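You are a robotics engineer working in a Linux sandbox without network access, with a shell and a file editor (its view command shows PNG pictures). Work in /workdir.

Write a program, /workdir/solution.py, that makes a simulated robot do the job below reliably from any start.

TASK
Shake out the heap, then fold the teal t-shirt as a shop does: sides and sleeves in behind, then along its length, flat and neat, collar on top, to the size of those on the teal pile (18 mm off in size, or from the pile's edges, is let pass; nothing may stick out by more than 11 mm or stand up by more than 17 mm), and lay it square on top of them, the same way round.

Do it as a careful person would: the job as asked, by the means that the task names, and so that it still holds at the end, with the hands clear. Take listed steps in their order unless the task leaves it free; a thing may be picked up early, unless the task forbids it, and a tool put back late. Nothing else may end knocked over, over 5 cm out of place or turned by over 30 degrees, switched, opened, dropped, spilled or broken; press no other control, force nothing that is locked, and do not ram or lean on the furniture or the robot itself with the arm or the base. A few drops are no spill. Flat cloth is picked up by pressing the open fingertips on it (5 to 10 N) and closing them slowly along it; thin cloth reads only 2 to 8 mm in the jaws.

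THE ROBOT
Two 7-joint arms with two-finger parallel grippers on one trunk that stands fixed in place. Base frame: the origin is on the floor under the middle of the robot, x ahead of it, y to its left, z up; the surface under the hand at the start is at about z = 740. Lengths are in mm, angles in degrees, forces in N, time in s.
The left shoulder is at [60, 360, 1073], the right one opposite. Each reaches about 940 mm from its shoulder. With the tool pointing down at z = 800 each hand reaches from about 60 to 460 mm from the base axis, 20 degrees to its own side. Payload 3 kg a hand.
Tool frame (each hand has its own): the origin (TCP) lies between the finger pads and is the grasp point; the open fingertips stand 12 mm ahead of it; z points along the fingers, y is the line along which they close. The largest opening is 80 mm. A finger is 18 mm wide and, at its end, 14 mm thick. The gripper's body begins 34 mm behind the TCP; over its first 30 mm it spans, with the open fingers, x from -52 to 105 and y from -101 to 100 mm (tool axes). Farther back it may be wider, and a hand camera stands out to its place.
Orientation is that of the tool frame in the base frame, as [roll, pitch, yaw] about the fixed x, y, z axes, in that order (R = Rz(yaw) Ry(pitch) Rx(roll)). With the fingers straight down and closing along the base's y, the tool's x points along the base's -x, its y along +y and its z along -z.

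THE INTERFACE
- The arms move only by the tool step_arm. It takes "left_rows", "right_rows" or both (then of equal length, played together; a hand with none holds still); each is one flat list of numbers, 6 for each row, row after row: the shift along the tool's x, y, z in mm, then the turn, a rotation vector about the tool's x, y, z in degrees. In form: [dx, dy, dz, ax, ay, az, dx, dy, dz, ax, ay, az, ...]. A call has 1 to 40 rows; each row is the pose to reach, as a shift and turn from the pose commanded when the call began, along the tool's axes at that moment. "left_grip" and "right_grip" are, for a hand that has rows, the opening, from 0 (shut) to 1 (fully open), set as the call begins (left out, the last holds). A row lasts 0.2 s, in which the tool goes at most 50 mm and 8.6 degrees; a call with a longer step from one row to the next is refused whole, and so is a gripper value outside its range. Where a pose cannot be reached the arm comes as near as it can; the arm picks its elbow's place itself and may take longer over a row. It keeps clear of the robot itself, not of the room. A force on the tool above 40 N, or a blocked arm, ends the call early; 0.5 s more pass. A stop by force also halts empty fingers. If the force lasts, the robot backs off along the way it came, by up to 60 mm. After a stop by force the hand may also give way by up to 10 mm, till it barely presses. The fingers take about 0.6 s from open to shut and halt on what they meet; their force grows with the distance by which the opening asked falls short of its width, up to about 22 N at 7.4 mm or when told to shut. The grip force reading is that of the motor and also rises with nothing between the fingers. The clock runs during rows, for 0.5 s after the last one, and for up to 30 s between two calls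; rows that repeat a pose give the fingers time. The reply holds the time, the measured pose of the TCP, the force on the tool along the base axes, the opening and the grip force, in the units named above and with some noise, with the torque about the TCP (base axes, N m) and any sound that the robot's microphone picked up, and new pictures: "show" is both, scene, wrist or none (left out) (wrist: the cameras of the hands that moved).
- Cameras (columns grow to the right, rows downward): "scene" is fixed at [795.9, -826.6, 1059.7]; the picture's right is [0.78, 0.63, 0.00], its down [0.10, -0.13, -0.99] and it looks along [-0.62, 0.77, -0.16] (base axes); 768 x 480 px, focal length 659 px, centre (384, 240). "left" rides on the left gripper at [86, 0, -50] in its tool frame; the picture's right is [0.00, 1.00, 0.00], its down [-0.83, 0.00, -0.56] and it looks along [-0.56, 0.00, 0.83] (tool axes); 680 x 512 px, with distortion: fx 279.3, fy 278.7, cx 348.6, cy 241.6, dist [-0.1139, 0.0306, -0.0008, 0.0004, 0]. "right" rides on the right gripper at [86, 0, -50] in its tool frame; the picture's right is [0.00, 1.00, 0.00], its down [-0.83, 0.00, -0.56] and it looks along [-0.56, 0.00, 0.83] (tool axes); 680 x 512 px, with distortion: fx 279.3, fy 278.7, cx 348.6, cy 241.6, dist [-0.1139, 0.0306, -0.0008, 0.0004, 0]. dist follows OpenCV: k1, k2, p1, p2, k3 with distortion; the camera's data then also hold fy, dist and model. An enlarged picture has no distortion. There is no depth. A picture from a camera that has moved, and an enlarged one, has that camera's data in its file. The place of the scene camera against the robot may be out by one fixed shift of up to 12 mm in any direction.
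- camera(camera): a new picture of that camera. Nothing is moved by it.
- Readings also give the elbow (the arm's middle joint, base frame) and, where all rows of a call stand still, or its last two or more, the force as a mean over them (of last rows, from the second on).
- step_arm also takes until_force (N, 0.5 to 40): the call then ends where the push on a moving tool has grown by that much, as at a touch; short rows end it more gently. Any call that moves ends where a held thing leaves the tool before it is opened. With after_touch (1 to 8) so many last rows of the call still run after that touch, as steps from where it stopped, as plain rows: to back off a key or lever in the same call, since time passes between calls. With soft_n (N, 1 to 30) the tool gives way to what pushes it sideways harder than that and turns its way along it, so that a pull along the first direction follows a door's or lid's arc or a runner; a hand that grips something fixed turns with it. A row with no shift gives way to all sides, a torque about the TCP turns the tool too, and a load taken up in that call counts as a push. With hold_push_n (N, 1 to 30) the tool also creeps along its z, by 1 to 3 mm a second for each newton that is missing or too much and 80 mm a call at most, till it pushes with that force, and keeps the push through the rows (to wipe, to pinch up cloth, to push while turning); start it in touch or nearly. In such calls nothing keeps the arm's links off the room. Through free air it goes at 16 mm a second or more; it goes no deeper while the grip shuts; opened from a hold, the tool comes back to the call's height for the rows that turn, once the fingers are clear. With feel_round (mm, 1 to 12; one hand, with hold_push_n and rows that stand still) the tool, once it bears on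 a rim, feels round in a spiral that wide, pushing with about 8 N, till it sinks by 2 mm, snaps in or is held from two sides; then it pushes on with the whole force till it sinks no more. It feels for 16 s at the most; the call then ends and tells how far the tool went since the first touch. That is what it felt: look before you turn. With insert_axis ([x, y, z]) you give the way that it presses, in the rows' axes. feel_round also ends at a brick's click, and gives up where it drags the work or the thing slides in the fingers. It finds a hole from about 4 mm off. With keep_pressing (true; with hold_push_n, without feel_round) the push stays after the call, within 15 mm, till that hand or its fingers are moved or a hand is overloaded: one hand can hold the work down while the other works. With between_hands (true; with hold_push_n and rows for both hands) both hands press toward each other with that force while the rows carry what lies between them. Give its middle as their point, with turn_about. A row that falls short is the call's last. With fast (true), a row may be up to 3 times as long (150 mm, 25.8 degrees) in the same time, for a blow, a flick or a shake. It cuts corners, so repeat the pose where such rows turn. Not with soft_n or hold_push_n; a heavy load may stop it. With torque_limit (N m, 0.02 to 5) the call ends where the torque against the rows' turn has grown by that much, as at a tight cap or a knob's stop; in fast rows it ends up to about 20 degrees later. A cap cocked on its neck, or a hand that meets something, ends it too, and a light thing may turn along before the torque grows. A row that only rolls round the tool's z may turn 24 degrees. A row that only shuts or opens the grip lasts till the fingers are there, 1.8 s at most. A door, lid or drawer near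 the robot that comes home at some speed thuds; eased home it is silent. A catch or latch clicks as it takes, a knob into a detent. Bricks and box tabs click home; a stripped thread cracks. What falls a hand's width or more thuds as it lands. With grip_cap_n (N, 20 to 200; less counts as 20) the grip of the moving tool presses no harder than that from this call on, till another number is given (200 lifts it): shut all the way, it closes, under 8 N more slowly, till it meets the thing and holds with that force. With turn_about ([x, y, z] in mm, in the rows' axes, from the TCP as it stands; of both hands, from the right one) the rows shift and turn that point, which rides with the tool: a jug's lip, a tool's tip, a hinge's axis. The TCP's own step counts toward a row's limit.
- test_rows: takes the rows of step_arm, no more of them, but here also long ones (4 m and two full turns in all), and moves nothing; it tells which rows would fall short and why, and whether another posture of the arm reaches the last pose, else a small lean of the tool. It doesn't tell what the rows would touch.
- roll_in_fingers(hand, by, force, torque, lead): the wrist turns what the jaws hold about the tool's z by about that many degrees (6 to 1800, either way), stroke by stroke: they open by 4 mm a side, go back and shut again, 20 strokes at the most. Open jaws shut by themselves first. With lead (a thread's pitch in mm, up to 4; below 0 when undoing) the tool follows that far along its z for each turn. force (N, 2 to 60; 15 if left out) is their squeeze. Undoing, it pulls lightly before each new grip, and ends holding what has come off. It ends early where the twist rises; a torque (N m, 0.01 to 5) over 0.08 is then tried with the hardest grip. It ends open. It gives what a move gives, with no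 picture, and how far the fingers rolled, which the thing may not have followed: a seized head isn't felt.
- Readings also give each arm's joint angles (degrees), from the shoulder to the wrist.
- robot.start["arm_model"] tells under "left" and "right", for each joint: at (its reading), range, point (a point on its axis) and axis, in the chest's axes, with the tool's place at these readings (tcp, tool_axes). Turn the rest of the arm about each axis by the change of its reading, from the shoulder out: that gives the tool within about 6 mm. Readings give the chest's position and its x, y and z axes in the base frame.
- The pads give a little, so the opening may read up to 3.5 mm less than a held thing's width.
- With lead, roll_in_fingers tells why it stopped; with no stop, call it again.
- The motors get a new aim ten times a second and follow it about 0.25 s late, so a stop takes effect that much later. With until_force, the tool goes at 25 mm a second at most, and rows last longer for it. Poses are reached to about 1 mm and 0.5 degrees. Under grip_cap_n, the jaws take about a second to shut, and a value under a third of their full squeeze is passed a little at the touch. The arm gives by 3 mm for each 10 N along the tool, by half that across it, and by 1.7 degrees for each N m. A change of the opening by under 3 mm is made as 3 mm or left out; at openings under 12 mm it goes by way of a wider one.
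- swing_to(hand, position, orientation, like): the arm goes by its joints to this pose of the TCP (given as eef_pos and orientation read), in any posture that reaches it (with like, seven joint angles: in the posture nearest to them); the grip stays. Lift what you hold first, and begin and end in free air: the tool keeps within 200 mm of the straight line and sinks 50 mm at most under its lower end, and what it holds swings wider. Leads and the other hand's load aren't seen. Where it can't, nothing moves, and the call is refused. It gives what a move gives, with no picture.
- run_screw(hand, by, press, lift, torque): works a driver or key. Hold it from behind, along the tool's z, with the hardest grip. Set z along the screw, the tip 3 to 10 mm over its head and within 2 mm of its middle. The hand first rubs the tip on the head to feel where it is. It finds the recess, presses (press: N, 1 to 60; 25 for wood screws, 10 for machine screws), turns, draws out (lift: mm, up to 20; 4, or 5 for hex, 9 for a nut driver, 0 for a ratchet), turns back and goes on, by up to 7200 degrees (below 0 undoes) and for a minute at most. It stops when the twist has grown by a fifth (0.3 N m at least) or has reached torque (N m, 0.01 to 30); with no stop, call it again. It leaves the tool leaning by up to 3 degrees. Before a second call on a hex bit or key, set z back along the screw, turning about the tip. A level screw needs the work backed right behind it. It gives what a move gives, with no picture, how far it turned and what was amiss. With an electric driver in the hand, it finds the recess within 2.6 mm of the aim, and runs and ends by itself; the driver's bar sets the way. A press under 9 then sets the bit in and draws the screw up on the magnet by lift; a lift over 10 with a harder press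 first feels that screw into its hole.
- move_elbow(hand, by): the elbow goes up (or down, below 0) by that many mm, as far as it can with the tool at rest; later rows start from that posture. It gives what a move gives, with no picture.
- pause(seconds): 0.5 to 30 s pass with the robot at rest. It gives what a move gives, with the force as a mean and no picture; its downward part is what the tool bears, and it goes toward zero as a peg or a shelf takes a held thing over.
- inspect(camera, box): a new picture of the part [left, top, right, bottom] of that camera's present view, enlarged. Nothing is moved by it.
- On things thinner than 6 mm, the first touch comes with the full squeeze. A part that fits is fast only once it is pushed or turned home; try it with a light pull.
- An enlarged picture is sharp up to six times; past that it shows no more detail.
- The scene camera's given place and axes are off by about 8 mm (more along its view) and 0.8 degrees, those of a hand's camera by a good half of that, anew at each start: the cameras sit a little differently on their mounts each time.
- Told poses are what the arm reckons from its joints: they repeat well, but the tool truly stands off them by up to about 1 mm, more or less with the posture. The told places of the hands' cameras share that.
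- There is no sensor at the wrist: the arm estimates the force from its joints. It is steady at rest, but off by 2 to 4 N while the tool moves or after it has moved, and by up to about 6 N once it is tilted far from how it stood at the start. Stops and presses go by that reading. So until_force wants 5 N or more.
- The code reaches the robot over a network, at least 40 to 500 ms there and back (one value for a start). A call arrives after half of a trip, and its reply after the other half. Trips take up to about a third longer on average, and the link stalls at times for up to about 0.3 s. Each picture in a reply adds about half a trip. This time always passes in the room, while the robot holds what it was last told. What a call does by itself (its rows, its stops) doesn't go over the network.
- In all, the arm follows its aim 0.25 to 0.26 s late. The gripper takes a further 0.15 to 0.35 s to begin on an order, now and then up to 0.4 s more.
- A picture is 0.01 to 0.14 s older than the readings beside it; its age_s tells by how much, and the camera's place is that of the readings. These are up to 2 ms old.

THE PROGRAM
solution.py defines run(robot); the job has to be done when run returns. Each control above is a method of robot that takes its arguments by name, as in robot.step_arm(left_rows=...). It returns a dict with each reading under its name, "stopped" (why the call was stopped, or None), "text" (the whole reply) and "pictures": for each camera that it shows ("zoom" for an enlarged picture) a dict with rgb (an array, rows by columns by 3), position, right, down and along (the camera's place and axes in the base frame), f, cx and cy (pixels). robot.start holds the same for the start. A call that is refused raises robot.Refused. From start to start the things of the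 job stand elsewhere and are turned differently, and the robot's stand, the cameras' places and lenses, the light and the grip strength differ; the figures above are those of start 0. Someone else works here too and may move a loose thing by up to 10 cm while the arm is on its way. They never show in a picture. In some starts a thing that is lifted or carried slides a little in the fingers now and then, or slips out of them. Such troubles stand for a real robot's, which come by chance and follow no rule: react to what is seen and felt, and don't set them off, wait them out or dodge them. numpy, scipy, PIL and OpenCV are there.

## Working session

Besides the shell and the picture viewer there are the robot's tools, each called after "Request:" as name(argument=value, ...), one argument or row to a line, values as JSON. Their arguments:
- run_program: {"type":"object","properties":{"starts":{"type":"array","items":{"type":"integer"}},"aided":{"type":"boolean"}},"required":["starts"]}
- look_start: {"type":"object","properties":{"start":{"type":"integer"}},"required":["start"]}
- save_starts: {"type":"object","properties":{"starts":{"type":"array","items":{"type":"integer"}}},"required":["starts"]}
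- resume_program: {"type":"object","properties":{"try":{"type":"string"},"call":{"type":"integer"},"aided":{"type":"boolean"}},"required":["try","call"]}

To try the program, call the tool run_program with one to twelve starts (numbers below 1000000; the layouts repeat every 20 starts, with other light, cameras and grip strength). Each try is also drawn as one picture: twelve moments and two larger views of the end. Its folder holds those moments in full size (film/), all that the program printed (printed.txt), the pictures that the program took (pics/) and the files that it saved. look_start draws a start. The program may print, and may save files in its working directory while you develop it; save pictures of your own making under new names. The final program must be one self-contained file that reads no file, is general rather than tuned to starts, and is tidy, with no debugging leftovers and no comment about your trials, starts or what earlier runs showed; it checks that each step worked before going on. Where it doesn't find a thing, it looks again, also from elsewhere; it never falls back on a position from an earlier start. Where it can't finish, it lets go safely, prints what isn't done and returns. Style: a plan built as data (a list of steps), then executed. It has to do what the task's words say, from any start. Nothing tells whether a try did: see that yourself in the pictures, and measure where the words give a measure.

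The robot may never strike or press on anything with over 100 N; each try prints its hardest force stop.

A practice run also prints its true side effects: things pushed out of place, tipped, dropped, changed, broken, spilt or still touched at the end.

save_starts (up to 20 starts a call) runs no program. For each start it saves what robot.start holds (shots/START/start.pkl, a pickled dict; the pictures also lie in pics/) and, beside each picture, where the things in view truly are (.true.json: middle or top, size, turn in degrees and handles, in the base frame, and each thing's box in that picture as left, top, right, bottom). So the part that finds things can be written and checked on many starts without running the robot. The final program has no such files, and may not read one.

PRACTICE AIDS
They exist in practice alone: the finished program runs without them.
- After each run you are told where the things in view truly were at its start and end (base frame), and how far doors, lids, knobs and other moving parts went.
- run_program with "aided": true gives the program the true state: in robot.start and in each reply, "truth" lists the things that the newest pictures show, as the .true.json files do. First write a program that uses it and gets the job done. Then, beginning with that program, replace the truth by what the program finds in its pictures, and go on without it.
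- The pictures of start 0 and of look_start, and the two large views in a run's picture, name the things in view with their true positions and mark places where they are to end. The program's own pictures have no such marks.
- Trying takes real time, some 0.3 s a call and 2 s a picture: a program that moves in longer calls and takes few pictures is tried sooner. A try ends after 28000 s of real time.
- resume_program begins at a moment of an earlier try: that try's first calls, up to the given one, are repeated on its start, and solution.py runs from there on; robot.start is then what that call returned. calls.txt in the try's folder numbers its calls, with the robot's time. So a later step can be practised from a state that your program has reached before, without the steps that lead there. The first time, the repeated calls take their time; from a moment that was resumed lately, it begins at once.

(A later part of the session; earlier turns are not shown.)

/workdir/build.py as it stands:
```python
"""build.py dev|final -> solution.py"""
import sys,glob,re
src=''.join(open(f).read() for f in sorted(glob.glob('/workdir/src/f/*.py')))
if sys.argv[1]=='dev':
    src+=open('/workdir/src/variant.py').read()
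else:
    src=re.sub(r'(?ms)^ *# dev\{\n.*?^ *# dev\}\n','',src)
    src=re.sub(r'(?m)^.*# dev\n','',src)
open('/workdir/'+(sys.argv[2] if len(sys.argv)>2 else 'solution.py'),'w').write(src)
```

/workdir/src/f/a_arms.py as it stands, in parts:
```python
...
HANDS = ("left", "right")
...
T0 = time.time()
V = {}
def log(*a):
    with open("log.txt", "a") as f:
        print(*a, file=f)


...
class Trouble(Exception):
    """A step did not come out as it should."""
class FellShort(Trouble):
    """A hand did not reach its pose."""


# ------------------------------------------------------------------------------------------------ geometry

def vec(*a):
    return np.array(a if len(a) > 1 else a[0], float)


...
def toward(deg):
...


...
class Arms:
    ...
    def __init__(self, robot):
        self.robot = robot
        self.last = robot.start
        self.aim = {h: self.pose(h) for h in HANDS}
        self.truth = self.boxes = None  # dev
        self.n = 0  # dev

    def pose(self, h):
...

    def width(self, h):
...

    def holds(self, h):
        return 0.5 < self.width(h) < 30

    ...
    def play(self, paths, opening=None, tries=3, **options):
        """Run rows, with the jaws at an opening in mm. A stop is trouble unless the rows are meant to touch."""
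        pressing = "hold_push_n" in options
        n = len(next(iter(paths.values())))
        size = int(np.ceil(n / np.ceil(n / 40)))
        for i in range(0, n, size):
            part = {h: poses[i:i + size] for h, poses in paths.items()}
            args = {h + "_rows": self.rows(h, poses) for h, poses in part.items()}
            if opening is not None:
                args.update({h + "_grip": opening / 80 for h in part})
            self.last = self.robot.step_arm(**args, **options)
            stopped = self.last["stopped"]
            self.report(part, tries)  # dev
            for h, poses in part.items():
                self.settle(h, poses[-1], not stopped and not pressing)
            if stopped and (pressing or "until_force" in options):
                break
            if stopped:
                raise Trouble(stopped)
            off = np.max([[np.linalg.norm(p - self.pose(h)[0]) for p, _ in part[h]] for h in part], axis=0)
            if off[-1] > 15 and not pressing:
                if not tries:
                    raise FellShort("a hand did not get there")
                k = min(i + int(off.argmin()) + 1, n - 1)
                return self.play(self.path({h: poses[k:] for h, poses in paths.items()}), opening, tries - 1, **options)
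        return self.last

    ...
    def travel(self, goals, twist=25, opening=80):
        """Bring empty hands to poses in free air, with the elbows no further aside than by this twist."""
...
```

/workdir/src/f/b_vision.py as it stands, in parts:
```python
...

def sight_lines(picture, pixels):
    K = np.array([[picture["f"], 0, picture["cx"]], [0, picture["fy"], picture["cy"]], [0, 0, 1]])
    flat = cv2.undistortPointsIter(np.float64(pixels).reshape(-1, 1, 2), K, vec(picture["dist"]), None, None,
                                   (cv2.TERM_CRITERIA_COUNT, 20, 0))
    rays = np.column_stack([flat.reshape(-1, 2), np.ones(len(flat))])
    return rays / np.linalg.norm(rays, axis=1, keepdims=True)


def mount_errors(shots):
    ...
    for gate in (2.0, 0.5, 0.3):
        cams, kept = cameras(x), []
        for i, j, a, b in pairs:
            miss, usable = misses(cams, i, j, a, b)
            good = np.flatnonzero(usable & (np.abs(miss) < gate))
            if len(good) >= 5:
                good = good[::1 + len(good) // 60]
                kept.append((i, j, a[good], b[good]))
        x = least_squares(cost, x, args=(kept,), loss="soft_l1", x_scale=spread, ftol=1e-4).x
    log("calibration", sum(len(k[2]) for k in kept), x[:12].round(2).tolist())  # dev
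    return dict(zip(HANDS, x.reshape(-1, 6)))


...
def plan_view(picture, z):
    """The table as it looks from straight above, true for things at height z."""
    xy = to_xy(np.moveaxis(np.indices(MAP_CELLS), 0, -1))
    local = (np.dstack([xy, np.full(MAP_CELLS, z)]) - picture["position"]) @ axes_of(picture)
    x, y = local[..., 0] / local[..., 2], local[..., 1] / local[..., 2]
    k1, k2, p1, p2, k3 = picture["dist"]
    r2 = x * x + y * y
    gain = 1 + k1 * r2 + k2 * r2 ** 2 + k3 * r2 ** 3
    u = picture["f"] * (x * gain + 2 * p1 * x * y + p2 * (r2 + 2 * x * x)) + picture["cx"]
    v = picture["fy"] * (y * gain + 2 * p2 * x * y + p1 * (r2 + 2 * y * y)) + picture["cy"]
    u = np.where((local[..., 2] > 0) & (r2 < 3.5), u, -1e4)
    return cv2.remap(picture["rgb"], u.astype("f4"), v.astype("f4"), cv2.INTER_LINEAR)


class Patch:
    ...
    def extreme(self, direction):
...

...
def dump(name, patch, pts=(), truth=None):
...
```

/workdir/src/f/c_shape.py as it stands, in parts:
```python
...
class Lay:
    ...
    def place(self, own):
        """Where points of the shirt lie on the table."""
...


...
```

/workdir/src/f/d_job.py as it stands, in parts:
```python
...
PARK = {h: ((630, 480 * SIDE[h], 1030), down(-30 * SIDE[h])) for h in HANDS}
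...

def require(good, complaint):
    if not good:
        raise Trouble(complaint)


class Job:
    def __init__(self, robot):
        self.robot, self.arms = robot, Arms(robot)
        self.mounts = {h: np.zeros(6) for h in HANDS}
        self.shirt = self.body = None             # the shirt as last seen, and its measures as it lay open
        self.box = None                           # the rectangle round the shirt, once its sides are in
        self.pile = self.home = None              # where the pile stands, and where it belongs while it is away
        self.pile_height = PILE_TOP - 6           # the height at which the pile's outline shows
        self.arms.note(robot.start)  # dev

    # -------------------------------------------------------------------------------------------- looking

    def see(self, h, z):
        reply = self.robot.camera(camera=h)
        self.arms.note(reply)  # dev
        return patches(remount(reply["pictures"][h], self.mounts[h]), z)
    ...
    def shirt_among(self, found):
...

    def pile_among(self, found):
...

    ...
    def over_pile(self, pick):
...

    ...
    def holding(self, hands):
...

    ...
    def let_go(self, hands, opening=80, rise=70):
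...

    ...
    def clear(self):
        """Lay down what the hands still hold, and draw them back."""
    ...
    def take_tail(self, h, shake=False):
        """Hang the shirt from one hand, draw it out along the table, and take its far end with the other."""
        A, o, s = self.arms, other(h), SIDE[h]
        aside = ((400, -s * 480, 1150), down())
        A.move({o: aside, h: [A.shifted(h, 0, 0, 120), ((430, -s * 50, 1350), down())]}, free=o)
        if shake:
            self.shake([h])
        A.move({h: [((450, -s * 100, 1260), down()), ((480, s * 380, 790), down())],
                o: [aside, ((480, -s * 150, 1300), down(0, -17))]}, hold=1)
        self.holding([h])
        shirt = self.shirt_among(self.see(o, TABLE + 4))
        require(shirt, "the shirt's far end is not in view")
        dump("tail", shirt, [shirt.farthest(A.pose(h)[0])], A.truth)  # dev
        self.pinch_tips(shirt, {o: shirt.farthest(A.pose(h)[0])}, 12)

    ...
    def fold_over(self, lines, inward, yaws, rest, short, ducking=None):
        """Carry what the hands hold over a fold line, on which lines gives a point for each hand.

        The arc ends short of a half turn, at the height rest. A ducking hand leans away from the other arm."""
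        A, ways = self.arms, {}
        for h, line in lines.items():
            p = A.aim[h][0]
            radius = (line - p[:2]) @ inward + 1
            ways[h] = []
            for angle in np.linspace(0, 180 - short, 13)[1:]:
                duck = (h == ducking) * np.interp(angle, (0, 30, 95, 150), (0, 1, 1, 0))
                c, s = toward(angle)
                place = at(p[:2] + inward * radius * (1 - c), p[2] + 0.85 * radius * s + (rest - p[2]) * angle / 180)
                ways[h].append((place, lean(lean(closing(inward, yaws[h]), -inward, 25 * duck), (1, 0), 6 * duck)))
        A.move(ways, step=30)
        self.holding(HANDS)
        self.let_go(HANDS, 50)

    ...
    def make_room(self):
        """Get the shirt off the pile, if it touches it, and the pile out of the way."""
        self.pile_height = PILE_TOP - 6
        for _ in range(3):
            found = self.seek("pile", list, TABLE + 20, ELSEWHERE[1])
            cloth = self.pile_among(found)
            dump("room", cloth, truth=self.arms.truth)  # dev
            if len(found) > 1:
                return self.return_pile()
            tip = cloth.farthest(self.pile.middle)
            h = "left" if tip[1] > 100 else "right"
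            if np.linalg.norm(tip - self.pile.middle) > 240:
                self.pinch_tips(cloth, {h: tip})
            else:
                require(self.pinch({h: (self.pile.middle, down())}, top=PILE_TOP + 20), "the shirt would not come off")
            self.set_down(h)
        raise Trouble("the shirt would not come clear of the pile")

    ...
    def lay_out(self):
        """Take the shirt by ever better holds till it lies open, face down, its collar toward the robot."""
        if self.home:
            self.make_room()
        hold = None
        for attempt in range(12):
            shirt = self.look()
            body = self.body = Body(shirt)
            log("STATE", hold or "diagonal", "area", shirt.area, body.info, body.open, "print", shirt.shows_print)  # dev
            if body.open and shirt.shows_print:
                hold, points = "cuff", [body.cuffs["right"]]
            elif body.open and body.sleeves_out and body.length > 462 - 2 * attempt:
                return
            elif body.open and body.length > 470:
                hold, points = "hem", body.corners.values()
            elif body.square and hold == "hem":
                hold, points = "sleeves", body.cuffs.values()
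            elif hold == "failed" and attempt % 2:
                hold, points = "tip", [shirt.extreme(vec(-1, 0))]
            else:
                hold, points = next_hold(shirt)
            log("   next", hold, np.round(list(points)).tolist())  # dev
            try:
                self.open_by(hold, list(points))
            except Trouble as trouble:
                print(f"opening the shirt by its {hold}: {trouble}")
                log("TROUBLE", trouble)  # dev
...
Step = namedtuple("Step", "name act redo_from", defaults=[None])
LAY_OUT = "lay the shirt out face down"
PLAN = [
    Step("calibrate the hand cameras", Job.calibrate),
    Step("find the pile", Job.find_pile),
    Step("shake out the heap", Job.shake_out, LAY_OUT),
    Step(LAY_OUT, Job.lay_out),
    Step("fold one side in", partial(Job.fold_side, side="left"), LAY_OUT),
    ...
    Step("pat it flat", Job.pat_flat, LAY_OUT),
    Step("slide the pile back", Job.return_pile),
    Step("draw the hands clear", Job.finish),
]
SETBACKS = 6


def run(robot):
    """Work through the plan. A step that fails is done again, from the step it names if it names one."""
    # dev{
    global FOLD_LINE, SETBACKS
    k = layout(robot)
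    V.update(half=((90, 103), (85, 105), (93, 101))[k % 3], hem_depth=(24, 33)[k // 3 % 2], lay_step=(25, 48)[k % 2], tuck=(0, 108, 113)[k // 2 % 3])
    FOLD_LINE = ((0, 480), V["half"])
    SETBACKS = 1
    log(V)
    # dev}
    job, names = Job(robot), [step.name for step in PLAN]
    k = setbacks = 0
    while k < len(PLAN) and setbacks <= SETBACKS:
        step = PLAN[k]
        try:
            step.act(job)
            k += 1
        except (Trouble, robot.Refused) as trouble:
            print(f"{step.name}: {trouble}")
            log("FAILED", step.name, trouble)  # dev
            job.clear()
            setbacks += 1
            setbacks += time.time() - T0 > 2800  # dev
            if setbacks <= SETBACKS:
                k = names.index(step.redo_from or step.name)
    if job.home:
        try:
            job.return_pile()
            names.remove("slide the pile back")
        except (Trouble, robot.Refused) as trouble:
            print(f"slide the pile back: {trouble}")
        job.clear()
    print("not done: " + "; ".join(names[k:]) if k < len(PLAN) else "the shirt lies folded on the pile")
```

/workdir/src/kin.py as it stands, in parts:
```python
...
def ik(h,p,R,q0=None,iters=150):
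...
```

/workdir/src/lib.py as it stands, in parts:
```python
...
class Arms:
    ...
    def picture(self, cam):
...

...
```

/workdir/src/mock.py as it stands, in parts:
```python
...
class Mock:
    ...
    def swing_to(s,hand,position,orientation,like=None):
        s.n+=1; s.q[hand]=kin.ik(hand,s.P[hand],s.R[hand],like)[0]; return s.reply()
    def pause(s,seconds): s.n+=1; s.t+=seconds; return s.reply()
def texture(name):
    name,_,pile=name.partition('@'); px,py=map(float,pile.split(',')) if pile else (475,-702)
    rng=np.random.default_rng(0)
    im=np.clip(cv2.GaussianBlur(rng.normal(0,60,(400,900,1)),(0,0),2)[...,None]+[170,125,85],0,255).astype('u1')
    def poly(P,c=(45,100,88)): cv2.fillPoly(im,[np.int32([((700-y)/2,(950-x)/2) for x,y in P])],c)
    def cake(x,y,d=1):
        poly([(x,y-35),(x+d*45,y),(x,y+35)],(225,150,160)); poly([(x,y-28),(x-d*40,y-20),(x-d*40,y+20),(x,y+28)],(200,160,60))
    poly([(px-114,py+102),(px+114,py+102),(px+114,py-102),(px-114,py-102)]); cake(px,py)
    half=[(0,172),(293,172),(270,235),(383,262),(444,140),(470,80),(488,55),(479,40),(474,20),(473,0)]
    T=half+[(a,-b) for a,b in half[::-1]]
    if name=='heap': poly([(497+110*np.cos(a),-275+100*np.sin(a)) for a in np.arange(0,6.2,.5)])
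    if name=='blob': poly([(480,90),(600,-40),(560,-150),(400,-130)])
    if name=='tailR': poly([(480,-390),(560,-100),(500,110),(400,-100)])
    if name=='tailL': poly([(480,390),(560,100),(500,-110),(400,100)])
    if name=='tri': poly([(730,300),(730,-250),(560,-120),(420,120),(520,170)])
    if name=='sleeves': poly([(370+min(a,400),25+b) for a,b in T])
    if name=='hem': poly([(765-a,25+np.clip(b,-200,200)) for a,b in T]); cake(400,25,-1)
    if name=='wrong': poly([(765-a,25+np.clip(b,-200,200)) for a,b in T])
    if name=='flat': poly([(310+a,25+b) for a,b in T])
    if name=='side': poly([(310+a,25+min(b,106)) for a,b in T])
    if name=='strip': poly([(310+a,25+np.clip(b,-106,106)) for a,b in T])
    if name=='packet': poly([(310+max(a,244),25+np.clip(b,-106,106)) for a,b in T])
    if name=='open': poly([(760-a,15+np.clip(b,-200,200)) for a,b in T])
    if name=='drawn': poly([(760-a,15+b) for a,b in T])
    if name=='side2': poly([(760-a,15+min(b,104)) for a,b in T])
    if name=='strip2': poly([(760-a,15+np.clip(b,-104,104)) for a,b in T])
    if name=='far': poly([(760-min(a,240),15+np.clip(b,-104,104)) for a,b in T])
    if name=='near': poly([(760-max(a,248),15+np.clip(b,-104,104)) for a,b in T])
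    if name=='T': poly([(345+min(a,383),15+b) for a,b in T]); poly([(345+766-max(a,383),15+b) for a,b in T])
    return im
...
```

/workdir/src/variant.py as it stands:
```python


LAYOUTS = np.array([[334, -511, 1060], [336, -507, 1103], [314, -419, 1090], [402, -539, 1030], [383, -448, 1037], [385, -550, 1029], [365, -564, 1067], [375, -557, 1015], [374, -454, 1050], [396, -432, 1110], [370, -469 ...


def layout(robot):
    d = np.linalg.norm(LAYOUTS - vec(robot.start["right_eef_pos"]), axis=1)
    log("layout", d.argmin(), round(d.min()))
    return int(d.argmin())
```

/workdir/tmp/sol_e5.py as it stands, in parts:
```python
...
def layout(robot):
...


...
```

```bash
cd /workdir; grep -h calibration runs/01[345]_*/log.txt | cut -c1-20 | sort -k2 -n | head -3; python3 - <<'E'
import re
def sub(f,a,b):
    s=open(f).read(); assert s.count(a)==1,(f,a,s.count(a)); open(f,'w').write(s.replace(a,b))
A,B,D='src/f/a_arms.py','src/f/b_vision.py','src/f/d_job.py'
sub(A,'''        self.truth = self.boxes = None  # dev''','''        self.shut = {h: False for h in HANDS}
        self.truth = self.boxes = None  # dev''')
sub(A,'return 0.5 < self.width(h) < 30','return self.shut[h] and self.width(h) > 0.5')
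sub(A,'''opening / 80 for h in part})
''','''opening / 80 for h in part})
                self.shut.update({h: opening == 0 for h in part})
''')
sub(A,'''    """A hand did not reach its pose."""
''','''    """A hand did not reach its pose."""


def require(good, complaint):
    if not good:
        raise Trouble(complaint)
''')
sub(D,'''def require(good, complaint):
    if not good:
        raise Trouble(complaint)


''','')
sub(B,'''def sight_lines(picture, pixels):
    K = np.array([[picture["f"], 0, picture["cx"]], [0, picture["fy"], picture["cy"]], [0, 0, 1]])
    flat = cv2.undistortPointsIter(np.float64(pixels).reshape(-1, 1, 2), K, vec(picture["dist"]), None, None,
''','''def lens_of(picture):
    K = vec((picture["f"], 0, picture["cx"]), (0, picture.get("fy", picture["f"]), picture["cy"]), (0, 0, 1))
    return K, vec(picture.get("dist", np.zeros(5)))


def sight_lines(picture, pixels):
    flat = cv2.undistortPointsIter(np.float64(pixels).reshape(-1, 1, 2), *lens_of(picture), None, None,
''')
sub(B,'''    k1, k2, p1, p2, k3 = picture["dist"]
''','''    K, (k1, k2, p1, p2, k3) = lens_of(picture)
''')
sub(B,'''    u = picture["f"] * (x * gain + 2 * p1 * x * y + p2 * (r2 + 2 * x * x)) + picture["cx"]
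    v = picture["fy"] * (y * gain + 2 * p2 * x * y + p1 * (r2 + 2 * y * y)) + picture["cy"]
''','''    u = K[0, 0] * (x * gain + 2 * p1 * x * y + p2 * (r2 + 2 * x * x)) + K[0, 2]
    v = K[1, 1] * (y * gain + 2 * p2 * x * y + p1 * (r2 + 2 * y * y)) + K[1, 2]
''')
sub(B,'''        x = least_squares(cost, x, args''','''        require(len(kept) >= 5, "the pictures have too little in common")
        x = least_squares(cost, x, args''')
sub(B,'''sum(len(k[2]) for k in kept), x''','''len(kept), sum(len(k[2]) for k in kept), x''')
sub(D,', free=o)',')')
sub(D,'''        self.holding(HANDS)
        self.let_go(HANDS, 50)''','''        self.let_go(HANDS, 50)''')
sub(D,'''            cloth = self.pile_among(found)
            dump("room", cloth, truth=self.arms.truth)  # dev
            if len(found) > 1:
''','''            cloth = self.shirt_among(found) or found[0]
            dump("room", cloth, truth=self.arms.truth)  # dev
            if np.linalg.norm(cloth.rim - self.pile.middle, axis=1).min() > 210:
''')
sub(D,'"""Get the shirt off the pile, if it touches it, and the pile out of the way."""','"""Get the shirt clear of the pile, and the pile back in its place."""')
sub(D,'[shirt.extreme(vec(-1, 0))]','[shirt.extreme(toward(180 + 70 * attempt))]')
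sub(D,'''                self.home = None
                return
        raise Trouble("the pile is not back in its place")

    def finish(self):
        dump("done", self.over_pile(self.pile_among), truth=self.arms.truth)  # dev
        log("OUTLINE done", [], self.arms.boxes)  # dev
        self.arms.travel(PARK)
''','''                self.home = None
                dump("done", self.over_pile(self.pile_among), truth=self.arms.truth)  # dev
                log("OUTLINE done", [], self.arms.boxes)  # dev
                return
        raise Trouble("the pile is not back in its place")
''')
s=open(D).read(); i=s.index('    Step("draw the hands clear"')
s=s[:i]+''']
SETBACKS = 6


def attempt(job, name, act):
    try:
        act(job)
        return True
    except (Trouble, job.robot.Refused) as trouble:
        print(f"{name}: {trouble}")
        log("FAILED", name, trouble)  # dev
        job.clear()
        return False


def run(robot):
    """Work through the plan. A step that fails is done again, from the step it names if it names one."""
    # dev{
    global FOLD_LINE, SETBACKS
    k = layout(robot)
    V.update(half=((90, 103), (85, 105), (93, 101))[k % 3], hem_depth=(24, 33)[k // 3 % 2], lay_step=(25, 48)[k % 2], tuck=(0, 108, 113)[k // 2 % 3])
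    FOLD_LINE = ((0, 480), V["half"])
    log(V)
    # dev}
    job, names = Job(robot), [step.name for step in PLAN]
    k = setbacks = 0
    while k < len(PLAN):
        step = PLAN[k]
        if attempt(job, step.name, step.act):
            k += 1
        elif setbacks < SETBACKS:
            if time.time() - T0 > 2000: break  # dev
            k, setbacks = names.index(step.redo_from or step.name), setbacks + 1
        else:
            break
    for act in (Job.return_pile, Job.make_room):
        if job.home and attempt(job, RETURN, act):
            names.remove(RETURN)
    job.clear()
    print("not done: " + "; ".join(names[k:]) if names[k:] else "the shirt lies folded on the pile")
'''
s=s.replace('LAY_OUT = "lay the shirt out face down"','LAY_OUT, RETURN = "lay the shirt out face down", "slide the pile back"').replace('Step("slide the pile back", Job.return_pile)','Step(RETURN, Job.return_pile)')
s=s.replace("for attempt in range(12)","for count in range(12)").replace("2 * attempt","2 * count").replace("attempt % 2","count % 2").replace("70 * attempt","70 * count")
open(D,'w').write(s)
sub('src/mock.py','''s.n+=1; s.q[hand]=kin.ik(hand,s.P[hand],s.R[hand],like)[0]''','''s.n+=1; s.P[hand]=np.array(position); s.R[hand]=Rot.from_euler('xyz',orientation,degrees=True).as_matrix(); s.q[hand]=kin.ik(hand,s.P[hand],s.R[hand],like)[0]''')
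E
python3 build.py dev; time python3 src/mock.py 2 heap heap heap tailR tailL T drawn side2 strip2 near near near@495,-250 none@495,-250 none@495,-250 none@495,-250 none@495,-250 none; grep -vE "^(#|   [lr] p)" tmp/mock/log.txt
```

```text
calibration 2075 0.0
calibration 2085 0.0
calibration 2106 0.0
call 66 arms close 46
call 67 arms close 44
call 68 arms close 44
call 69 arms close 44
lay the shirt on the pile: the shirt does not lie square on the pile
lay the shirt out face down: the shirt would not come clear of the pile
lay the shirt out face down: the shirt is nowhere to be seen
lay the shirt out face down: the shirt is nowhere to be seen
lay the shirt out face down: the shirt is nowhere to be seen
lay the shirt out face down: the shirt is nowhere to be seen
lay the shirt out face down: the shirt is nowhere to be seen
not done: lay the shirt out face down; fold one side in; fold the other side in; fold the shirt along its length; slide the pile near; lay the shirt on the pile; pat it flat; slide the pile back
calls 191 time 437
{'half': (93, 101), 'hem_depth': 24, 'lay_step': 25, 'tuck': 108}
calibration 35 1693 [0.08, -0.14, 0.22, -0.0, -0.01, 0.0, -0.02, -0.03, 0.03, -0.03, 0.01, 0.0]
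   as_pile [ 475.  -691.1] -0.2 217 193 0.99
   as_pile [ 475.1 -702. ] -0.1 213 191 0.99
PILE [ 475.1 -702. ] -0.1 [([474.0, -704.0, 771.0], -12.0, 0), ([484.0, -707.0, 750.0], -15.0, 0)]
STATE diagonal area 147500.0 w342-500 m7.3 L392 r257,211 False print False
   misfit 0
   next hem [[348.0, 186.0], [348.0, -152.0]]
STATE hem area 179276.0 w342-346 m0.7 L487 r262,262 True print False
FOLD left [10.0, 9.0, 9.0, 9.0, 8.0, 8.0, 7.0, 7.0, 7.0, 6.0, 6.0, 6.0, 5.0, 5.0, 5.0, 4.0, 4.0, 4.0, 3.0] 105
FOLD right [8.0, 8.0, 8.0, 7.0, 7.0, 7.0, 7.0, 6.0, 6.0, 6.0, 5.0, 5.0, 5.0, 4.0, 4.0, 4.0, 3.0, 3.0, 3.0] 102
STRIP [519.  16.] -179.9 477 207
   widths [208, 206, 206, 206, 206, 207, 205, 207, 206, 206, 206, 206, 192]
PACKET [394.  17.] -180.0 231 205 0.96
   as_pile [ 475. -702.] 0.0 213 191 0.99
PILE [ 475. -702.] 0.0 [([474.0, -704.0, 771.0], -12.0, 0), ([484.0, -707.0, 750.0], -15.0, 0)]
COURSE [ 490. -245.] -3 5916
   as_pile [ 495. -250.] 0.0 213 191 0.99
PILE [ 495. -250.] 0.0 [([474.0, -704.0, 771.0], -12.0, 0), ([484.0, -707.0, 750.0], -15.0, 0)]
   as_pile [ 496. -250.] 0.0 203 183 0.99
OUTLINE laid [-21.0, -17.5, -23.0, -17.5] [([474.0, -704.0, 771.0], -12.0, 0), ([484.0, -707.0, 750.0], -15.0, 0)]
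FAILED lay the shirt on the pile the shirt does not lie square on the pile
FAILED lay the shirt out face down the shirt would not come clear of the pile
   as_pile [ 477. -670.] 0.0 213 191 0.99
PILE [ 477. -670.] 0.0 [([474.0, -704.0, 771.0], -12.0, 0), ([484.0, -707.0, 750.0], -15.0, 0)]
   as_pile [ 476. -702.] -0.0 215 191 0.99
PILE [ 476. -702.] -0.0 [([474.0, -704.0, 771.0], -12.0, 0), ([484.0, -707.0, 750.0], -15.0, 0)]
HOME [ 475. -702.] 0.0
OUTLINE done [] [([474.0, -704.0, 771.0], -12.0, 0), ([484.0, -707.0, 750.0], -15.0, 0)]
FAILED lay the shirt out face down the shirt is nowhere to be seen
FAILED lay the shirt out face down the shirt is nowhere to be seen
FAILED lay the shirt out face down the shirt is nowhere to be seen
FAILED lay the shirt out face down the shirt is nowhere to be seen
FAILED lay the shirt out face down the shirt is nowhere to be seen
real	0m16.749s
user	0m18.777s
sys	0m0.740s
```

```bash
cd /workdir; python3 - <<'E'
def sub(f,a,b):
    s=open(f).read(); assert s.count(a)==1,(f,a,s.count(a)); open(f,'w').write(s.replace(a,b))
D='src/f/d_job.py'
sub(D,'''        if job.home and attempt(job, RETURN, act):
            names.remove(RETURN)
    job.clear()
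    print("not done: " + "; ".join(names[k:]) if names[k:] else "the shirt lies folded on the pile")
''','''        if job.home:
            attempt(job, RETURN, act)
    job.clear()
    undone = [name for name in names[k:] if name != RETURN or job.home]
    print("not done: " + "; ".join(undone) if undone else "the shirt lies folded on the pile")
''')
sub('src/mock.py',"    half=[(0,172)","    if name=='top': poly([(px-140,py+123),(px+140,py+123),(px+140,py-123),(px-140,py-123)]); cake(px,py)\n    half=[(0,172)")
E
python3 build.py dev; python3 src/mock.py 2 heap heap heap tailR tailL T drawn side2 strip2 near near near@495,-250 top@495,-250 top@495,-250 top@495,-250 top@495,-250 top; grep -E "^#" tmp/mock/log.txt | tail -42 | cut -c1-60;  python3 build.py final tmp/final.py; awk 'length>120' tmp/final.py; wc tmp/final.py
```

```text
call 66 arms close 46
call 67 arms close 44
call 68 arms close 44
call 69 arms close 44
the shirt lies folded on the pile
calls 116 time 307
#67 pinch:5  t=165.2 wall=11 stop=None
#68 pinch:6  t=166.8 wall=11 stop=None
#69 pinch:11  t=168.4 wall=11 stop=None
#70 fold_over:14  t=174.0 wall=11 stop=None
#71 let_go:1  t=176.4 wall=11 stop=None
#72 seek:3  t=180.4 wall=11 stop=None
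#74 seek:3  t=185.0 wall=11 stop=None
#75 seek:3 SWING t=185.0 wall=11 stop=None
#77 slide_pile:12  t=188.8 wall=11 stop=None
#78 slide_pile:13  t=190.4 wall=11 stop=None
#79 slide_pile:15  t=197.8 wall=11 stop=None
#80 slide_pile:22  t=198.8 wall=11 stop=None
#81 seek:3  t=203.2 wall=11 stop=None
#83 pinch:5  t=207.0 wall=12 stop=None
#84 pinch:6  t=208.6 wall=12 stop=None
#85 pinch:11  t=210.4 wall=12 stop=None
#86 lay_on_pile:17  t=214.6 wall=12 stop=None
#87 lay_on_pile:18  t=218.8 wall=12 stop=None
#88 lay_on_pile:21  t=223.4 wall=12 stop=None
#89 let_go:1  t=225.8 wall=12 stop=None
#90 lay_on_pile:24  t=227.2 wall=12 stop=None
#91 seek:3  t=231.2 wall=12 stop=None
#93 pat_flat:7  t=233.4 wall=12 stop=None
#94 pat_flat:8  t=240.6 wall=12 stop=None
#95 pat_flat:8  t=247.8 wall=12 stop=None
#96 pat_flat:8  t=255.0 wall=12 stop=None
#97 pat_flat:8  t=261.6 wall=12 stop=None
#98 seek:3  t=264.0 wall=12 stop=None
#100 pat_flat:18  t=270.0 wall=13 stop=None
#101 pat_flat:18  t=276.0 wall=13 stop=None
#102 seek:3  t=280.0 wall=13 stop=None
#104 seek:3  t=281.4 wall=13 stop=None
#106 slide_pile:12  t=285.4 wall=13 stop=None
#107 slide_pile:13  t=287.0 wall=13 stop=None
#108 slide_pile:15  t=294.4 wall=13 stop=None
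#109 slide_pile:22  t=295.4 wall=13 stop=None
#110 seek:3  t=300.0 wall=13 stop=None
#111 seek:3 SWING t=300.0 wall=13 stop=None
#113 seek:3  t=301.4 wall=13 stop=None
#115 let_go:1  t=303.6 wall=13 stop=None
#116 clear:10  t=305.0 wall=13 stop=None
#117 clear:10  t=307.4 wall=13 stop=None
        reply = A.move({h: (q, None) for h, q in ends.items()}, step=4, opening=0, **({} if bare else {"hold_push_n": 6}))
        swings = ((0, 0), (50, 30), (-50, -10), (-50, -10), (50, 30), (50, 30), (-50, -10), (-50, -10), (40, 20), (0, 0))
            place = pile.middle + (deep / 2 - PILE_LENGTH / 2 + 4 + ahead) * pile.up + SIDE[h] * apart * left_of(pile.up)
                rows += [(at(q, PILE_TOP + 61), R)] * 2 + [(at(q, PILE_TOP + 26), R)] * 3 + [(at(q, PILE_TOP + 61), R)] * 2
 1050  6333 50054 tmp/final.py
```

Request:
run_program(
  starts=[0,1,2,3,4,5,6,7,9,13,14,17],
  aided=true,
)

```text
start 0: the program ran to its end; ended at 473 s after 144 calls; force stops 1, the hardest at 40 N; side effects: none; picture: runs/016_start0/film.png
truly, at the start (base frame, mm): teal t-shirt middle [497.0, -275.0, 775.0], its own corners (two of the hem, then the upper outer ends) [[416.0, -270.0, 742.0], [492.0, -252.0, 741.0], [514.0, -373.0, 741.0], [436.0, -202.0, 743.0]], the middle of its top edge [588.0, -328.0, 741.0], 17% lying open; folded teal t-shirt middle [474.0, -704.0, 771.0], turned -102.0 degrees; folded teal t-shirt middle [484.0, -707.0, 750.0], turned -105.0 degrees
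truly, at the end (base frame, mm): teal t-shirt middle [474.0, -703.0, 792.0], its own corners (two of the hem, then the upper outer ends) [[601.0, -675.0, 796.0], [588.0, -786.0, 790.0], [499.0, -666.0, 788.0], [530.0, -713.0, 792.0]], the middle of its top edge [581.0, -754.0, 789.0], 29% lying open; folded teal t-shirt middle [486.0, -700.0, 771.0], turned -104.0 degrees; icing leaflet middle [937.0, 397.0, 873.0], turned -90.0 degrees; folded teal t-shirt middle [493.0, -711.0, 750.0], turned -107.0 degrees; gingerbread leaflet middle [937.0, -345.0, 873.0], turned -90.0 degrees
the shirt lies folded on the pile

start 1: the program ran to its end; ended at 377 s after 120 calls; force stops 0; side effects: none; picture: runs/016_start1/film.png
truly, at the start (base frame, mm): teal t-shirt middle [480.0, -295.0, 775.0], its own corners (two of the hem, then the upper outer ends) [[560.0, -299.0, 742.0], [484.0, -318.0, 741.0], [462.0, -197.0, 741.0], [540.0, -368.0, 743.0]], the middle of its top edge [388.0, -242.0, 741.0], 17% lying open; folded teal t-shirt middle [455.0, -744.0, 771.0], turned -90.0 degrees; folded teal t-shirt middle [464.0, -740.0, 750.0], turned -92.0 degrees
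truly, at the end (base frame, mm): teal t-shirt middle [453.0, -739.0, 791.0], its own corners (two of the hem, then the upper outer ends) [[589.0, -655.0, 790.0], [574.0, -787.0, 794.0], [490.0, -703.0, 787.0], [470.0, -786.0, 798.0]], the middle of its top edge [566.0, -751.0, 789.0], 28% lying open; icing leaflet middle [937.0, 397.0, 873.0], turned -90.0 degrees; gingerbread leaflet middle [937.0, -345.0, 873.0], turned -90.0 degrees; folded teal t-shirt middle [464.0, -740.0, 771.0], turned -93.0 degrees; folded teal t-shirt middle [472.0, -747.0, 750.0], turned -95.0 degrees
the shirt lies folded on the pile

start 2: the program ran to its end; ended at 396 s after 134 calls; force stops 0; side effects: none; picture: runs/016_start2/film.png
truly, at the start (base frame, mm): teal t-shirt middle [480.0, -295.0, 775.0], its own corners (two of the hem, then the upper outer ends) [[560.0, -299.0, 742.0], [484.0, -318.0, 741.0], [462.0, -197.0, 741.0], [540.0, -368.0, 743.0]], the middle of its top edge [388.0, -242.0, 741.0], 17% lying open; folded teal t-shirt middle [498.0, -617.0, 771.0], turned -68.0 degrees; folded teal t-shirt middle [506.0, -607.0, 750.0], turned -70.0 degrees
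truly, at the end (base frame, mm): teal t-shirt middle [488.0, -614.0, 792.0], its own corners (two of the hem, then the upper outer ends) [[584.0, -526.0, 789.0], [619.0, -630.0, 793.0], [501.0, -570.0, 789.0], [548.0, -643.0, 795.0]], the middle of its top edge [609.0, -573.0, 784.0], 28% lying open; folded teal t-shirt middle [504.0, -609.0, 771.0], turned -72.0 degrees; folded teal t-shirt middle [513.0, -605.0, 750.0], turned -73.0 degrees; icing leaflet middle [937.0, 397.0, 873.0], turned -90.0 degrees; gingerbread leaflet middle [937.0, -345.0, 873.0], turned -90.0 degrees
the shirt lies folded on the pile

start 3: the program ran to its end; ended at 419 s after 135 calls; force stops 0; side effects: none; picture: runs/016_start3/film.png
truly, at the start (base frame, mm): teal t-shirt middle [480.0, -295.0, 775.0], its own corners (two of the hem, then the upper outer ends) [[560.0, -299.0, 742.0], [484.0, -318.0, 741.0], [462.0, -197.0, 741.0], [540.0, -368.0, 743.0]], the middle of its top edge [388.0, -242.0, 741.0], 17% lying open; folded teal t-shirt middle [455.0, -730.0, 771.0], turned -115.0 degrees; folded teal t-shirt middle [465.0, -725.0, 750.0], turned -118.0 degrees
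truly, at the end (base frame, mm): teal t-shirt middle [453.0, -725.0, 792.0], its own corners (two of the hem, then the upper outer ends) [[603.0, -710.0, 796.0], [544.0, -826.0, 797.0], [507.0, -715.0, 787.0], [454.0, -775.0, 797.0]], the middle of its top edge [557.0, -777.0, 790.0], 29% lying open; icing leaflet middle [937.0, 397.0, 873.0], turned -90.0 degrees; gingerbread leaflet middle [937.0, -345.0, 873.0], turned -90.0 degrees
pat it flat: the shirt's edges lie [-7.0, 14.0, 1.0, 0.0] mm outside the pile's
not done: pat it flat

start 4: the program ran to its end; ended at 421 s after 138 calls; force stops 1, the hardest at 40 N; side effects: none; picture: runs/016_start4/film.png
truly, at the start (base frame, mm): teal t-shirt middle [480.0, -295.0, 775.0], its own corners (two of the hem, then the upper outer ends) [[560.0, -299.0, 742.0], [484.0, -318.0, 741.0], [462.0, -197.0, 741.0], [540.0, -368.0, 743.0]], the middle of its top edge [388.0, -242.0, 741.0], 17% lying open; folded teal t-shirt middle [529.0, -652.0, 771.0], turned -72.0 degrees; folded teal t-shirt middle [538.0, -639.0, 750.0], turned -75.0 degrees
truly, at the end (base frame, mm): teal t-shirt middle [518.0, -651.0, 792.0], its own corners (two of the hem, then the upper outer ends) [[638.0, -572.0, 797.0], [652.0, -655.0, 796.0], [545.0, -601.0, 791.0], [572.0, -692.0, 799.0]], the middle of its top edge [626.0, -623.0, 790.0], 27% lying open; folded teal t-shirt middle [533.0, -646.0, 771.0], turned -76.0 degrees; folded teal t-shirt middle [544.0, -641.0, 750.0], turned -78.0 degrees; icing leaflet middle [937.0, 397.0, 873.0], turned -90.0 degrees; gingerbread leaflet middle [937.0, -345.0, 873.0], turned -90.0 degrees
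the shirt lies folded on the pile

start 5: the program ran to its end; ended at 428 s after 147 calls; force stops 0; side effects: none; picture: runs/016_start5/film.png
truly, at the start (base frame, mm): teal t-shirt middle [480.0, -295.0, 775.0], its own corners (two of the hem, then the upper outer ends) [[560.0, -299.0, 742.0], [484.0, -318.0, 741.0], [462.0, -197.0, 741.0], [540.0, -368.0, 743.0]], the middle of its top edge [388.0, -242.0, 741.0], 17% lying open; folded teal t-shirt middle [523.0, -676.0, 771.0], turned -83.0 degrees; folded teal t-shirt middle [535.0, -666.0, 750.0], turned -86.0 degrees
truly, at the end (base frame, mm): teal t-shirt middle [513.0, -675.0, 792.0], its own corners (two of the hem, then the upper outer ends) [[642.0, -606.0, 798.0], [634.0, -729.0, 800.0], [520.0, -653.0, 787.0], [516.0, -677.0, 794.0]], the middle of its top edge [633.0, -669.0, 789.0], 28% lying open; folded teal t-shirt middle [530.0, -669.0, 771.0], turned -87.0 degrees; folded teal t-shirt middle [540.0, -672.0, 750.0], turned -89.0 degrees; icing leaflet middle [937.0, 397.0, 873.0], turned -90.0 degrees; gingerbread leaflet middle [937.0, -345.0, 873.0], turned -90.0 degrees
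the shirt lies folded on the pile

start 6: the program ran to its end; ended at 515 s after 174 calls; force stops 1, the hardest at 40 N; side effects: none; picture: runs/016_start6/film.png
truly, at the start (base frame, mm): teal t-shirt middle [497.0, -275.0, 775.0], its own corners (two of the hem, then the upper outer ends) [[416.0, -270.0, 742.0], [492.0, -252.0, 741.0], [514.0, -373.0, 741.0], [436.0, -202.0, 743.0]], the middle of its top edge [588.0, -328.0, 741.0], 17% lying open; folded teal t-shirt middle [564.0, -666.0, 771.0], turned -86.0 degrees; folded teal t-shirt middle [575.0, -658.0, 750.0], turned -88.0 degrees
truly, at the end (base frame, mm): teal t-shirt middle [557.0, -659.0, 791.0], its own corners (two of the hem, then the upper outer ends) [[685.0, -578.0, 792.0], [693.0, -731.0, 795.0], [589.0, -630.0, 787.0], [607.0, -702.0, 794.0]], the middle of its top edge [668.0, -657.0, 788.0], 30% lying open; folded teal t-shirt middle [572.0, -660.0, 771.0], turned -89.0 degrees; folded teal t-shirt middle [580.0, -662.0, 750.0], turned -90.0 degrees; icing leaflet middle [937.0, 397.0, 873.0], turned -90.0 degrees; gingerbread leaflet middle [937.0, -345.0, 873.0], turned -90.0 degrees
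the shirt lies folded on the pile

start 7: the program ran to its end; ended at 400 s after 128 calls; force stops 0; side effects: none; picture: runs/016_start7/film.png
truly, at the start (base frame, mm): teal t-shirt middle [480.0, -295.0, 775.0], its own corners (two of the hem, then the upper outer ends) [[560.0, -299.0, 742.0], [484.0, -318.0, 741.0], [462.0, -197.0, 741.0], [540.0, -368.0, 743.0]], the middle of its top edge [388.0, -242.0, 741.0], 17% lying open; folded teal t-shirt middle [489.0, -641.0, 771.0], turned -90.0 degrees; folded teal t-shirt middle [498.0, -637.0, 750.0], turned -93.0 degrees
truly, at the end (base frame, mm): teal t-shirt middle [482.0, -637.0, 791.0], its own corners (two of the hem, then the upper outer ends) [[620.0, -567.0, 793.0], [608.0, -681.0, 797.0], [532.0, -617.0, 787.0], [516.0, -687.0, 795.0]], the middle of its top edge [592.0, -637.0, 788.0], 28% lying open; folded teal t-shirt middle [499.0, -637.0, 771.0], turned -93.0 degrees; folded teal t-shirt middle [506.0, -644.0, 750.0], turned -95.0 degrees; icing leaflet middle [937.0, 397.0, 873.0], turned -90.0 degrees; gingerbread leaflet middle [937.0, -345.0, 873.0], turned -90.0 degrees
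the shirt lies folded on the pile

start 9: the program ran to its end; ended at 574 s after 185 calls; force stops 0; side effects: none; picture: runs/016_start9/film.png
truly, at the start (base frame, mm): teal t-shirt middle [497.0, -275.0, 775.0], its own corners (two of the hem, then the upper outer ends) [[416.0, -270.0, 742.0], [492.0, -252.0, 741.0], [514.0, -373.0, 741.0], [436.0, -202.0, 743.0]], the middle of its top edge [588.0, -328.0, 741.0], 17% lying open
truly, at the end (base frame, mm): teal t-shirt middle [455.0, -729.0, 792.0], its own corners (two of the hem, then the upper outer ends) [[591.0, -703.0, 792.0], [579.0, -779.0, 798.0], [487.0, -700.0, 789.0], [494.0, -756.0, 805.0]], the middle of its top edge [560.0, -756.0, 789.0], 28% lying open; icing leaflet middle [937.0, 397.0, 873.0], turned -90.0 degrees; gingerbread leaflet middle [937.0, -345.0, 873.0], turned -90.0 degrees; folded teal t-shirt middle [470.0, -727.0, 771.0], turned -99.0 degrees; folded teal t-shirt middle [477.0, -742.0, 750.0], turned -102.0 degrees
the shirt lies folded on the pile

start 13: the program ran to its end; ended at 410 s after 138 calls; force stops 0; side effects: none; picture: runs/016_start13/film.png
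truly, at the start (base frame, mm): teal t-shirt middle [497.0, -275.0, 775.0], its own corners (two of the hem, then the upper outer ends) [[416.0, -270.0, 742.0], [492.0, -252.0, 741.0], [514.0, -373.0, 741.0], [436.0, -202.0, 743.0]], the middle of its top edge [588.0, -328.0, 741.0], 17% lying open; folded teal t-shirt middle [451.0, -687.0, 771.0], turned -100.0 degrees; folded teal t-shirt middle [460.0, -691.0, 750.0], turned -103.0 degrees
truly, at the end (base frame, mm): teal t-shirt middle [441.0, -684.0, 792.0], its own corners (two of the hem, then the upper outer ends) [[569.0, -674.0, 786.0], [556.0, -754.0, 790.0], [467.0, -649.0, 793.0], [465.0, -728.0, 798.0]], the middle of its top edge [548.0, -716.0, 788.0], 27% lying open; folded teal t-shirt middle [459.0, -682.0, 771.0], turned -102.0 degrees; icing leaflet middle [937.0, 397.0, 873.0], turned -90.0 degrees; folded teal t-shirt middle [465.0, -693.0, 750.0], turned -105.0 degrees; gingerbread leaflet middle [937.0, -345.0, 873.0], turned -90.0 degrees
the shirt lies folded on the pile

start 14: the program ran to its end; ended at 542 s after 174 calls; force stops 0; side effects: none; picture: runs/016_start14/film.png
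truly, at the start (base frame, mm): teal t-shirt middle [497.0, -275.0, 775.0], its own corners (two of the hem, then the upper outer ends) [[416.0, -270.0, 742.0], [492.0, -252.0, 741.0], [514.0, -373.0, 741.0], [436.0, -202.0, 743.0]], the middle of its top edge [588.0, -328.0, 741.0], 17% lying open; folded teal t-shirt middle [538.0, -676.0, 771.0], turned -97.0 degrees; folded teal t-shirt middle [547.0, -679.0, 750.0], turned -99.0 degrees
truly, at the end (base frame, mm): teal t-shirt middle [531.0, -671.0, 792.0], its own corners (two of the hem, then the upper outer ends) [[662.0, -602.0, 794.0], [657.0, -762.0, 790.0], [561.0, -643.0, 787.0], [572.0, -699.0, 792.0]], the middle of its top edge [640.0, -691.0, 788.0], 29% lying open; folded teal t-shirt middle [546.0, -672.0, 771.0], turned -100.0 degrees; folded teal t-shirt middle [553.0, -685.0, 750.0], turned -102.0 degrees; icing leaflet middle [937.0, 397.0, 873.0], turned -90.0 degrees; gingerbread leaflet middle [937.0, -345.0, 873.0], turned -90.0 degrees
the shirt lies folded on the pile

start 17: the program ran to its end; ended at 648 s after 199 calls; force stops 0; side effects: none; picture: runs/016_start17/film.png
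truly, at the start (base frame, mm): teal t-shirt middle [497.0, -275.0, 775.0], its own corners (two of the hem, then the upper outer ends) [[416.0, -270.0, 742.0], [492.0, -252.0, 741.0], [514.0, -373.0, 741.0], [436.0, -202.0, 743.0]], the middle of its top edge [588.0, -328.0, 741.0], 17% lying open; folded teal t-shirt middle [559.0, -667.0, 771.0], turned -67.0 degrees; folded teal t-shirt middle [567.0, -657.0, 750.0], turned -70.0 degrees
truly, at the end (base frame, mm): teal t-shirt middle [546.0, -667.0, 792.0], its own corners (two of the hem, then the upper outer ends) [[648.0, -591.0, 792.0], [695.0, -674.0, 800.0], [562.0, -613.0, 791.0], [586.0, -656.0, 798.0]], the middle of its top edge [653.0, -630.0, 788.0], 28% lying open; folded teal t-shirt middle [560.0, -661.0, 771.0], turned -71.0 degrees; folded teal t-shirt middle [570.0, -657.0, 750.0], turned -73.0 degrees; icing leaflet middle [937.0, 397.0, 873.0], turned -90.0 degrees; gingerbread leaflet middle [937.0, -345.0, 873.0], turned -90.0 degrees
the shirt lies folded on the pile
```

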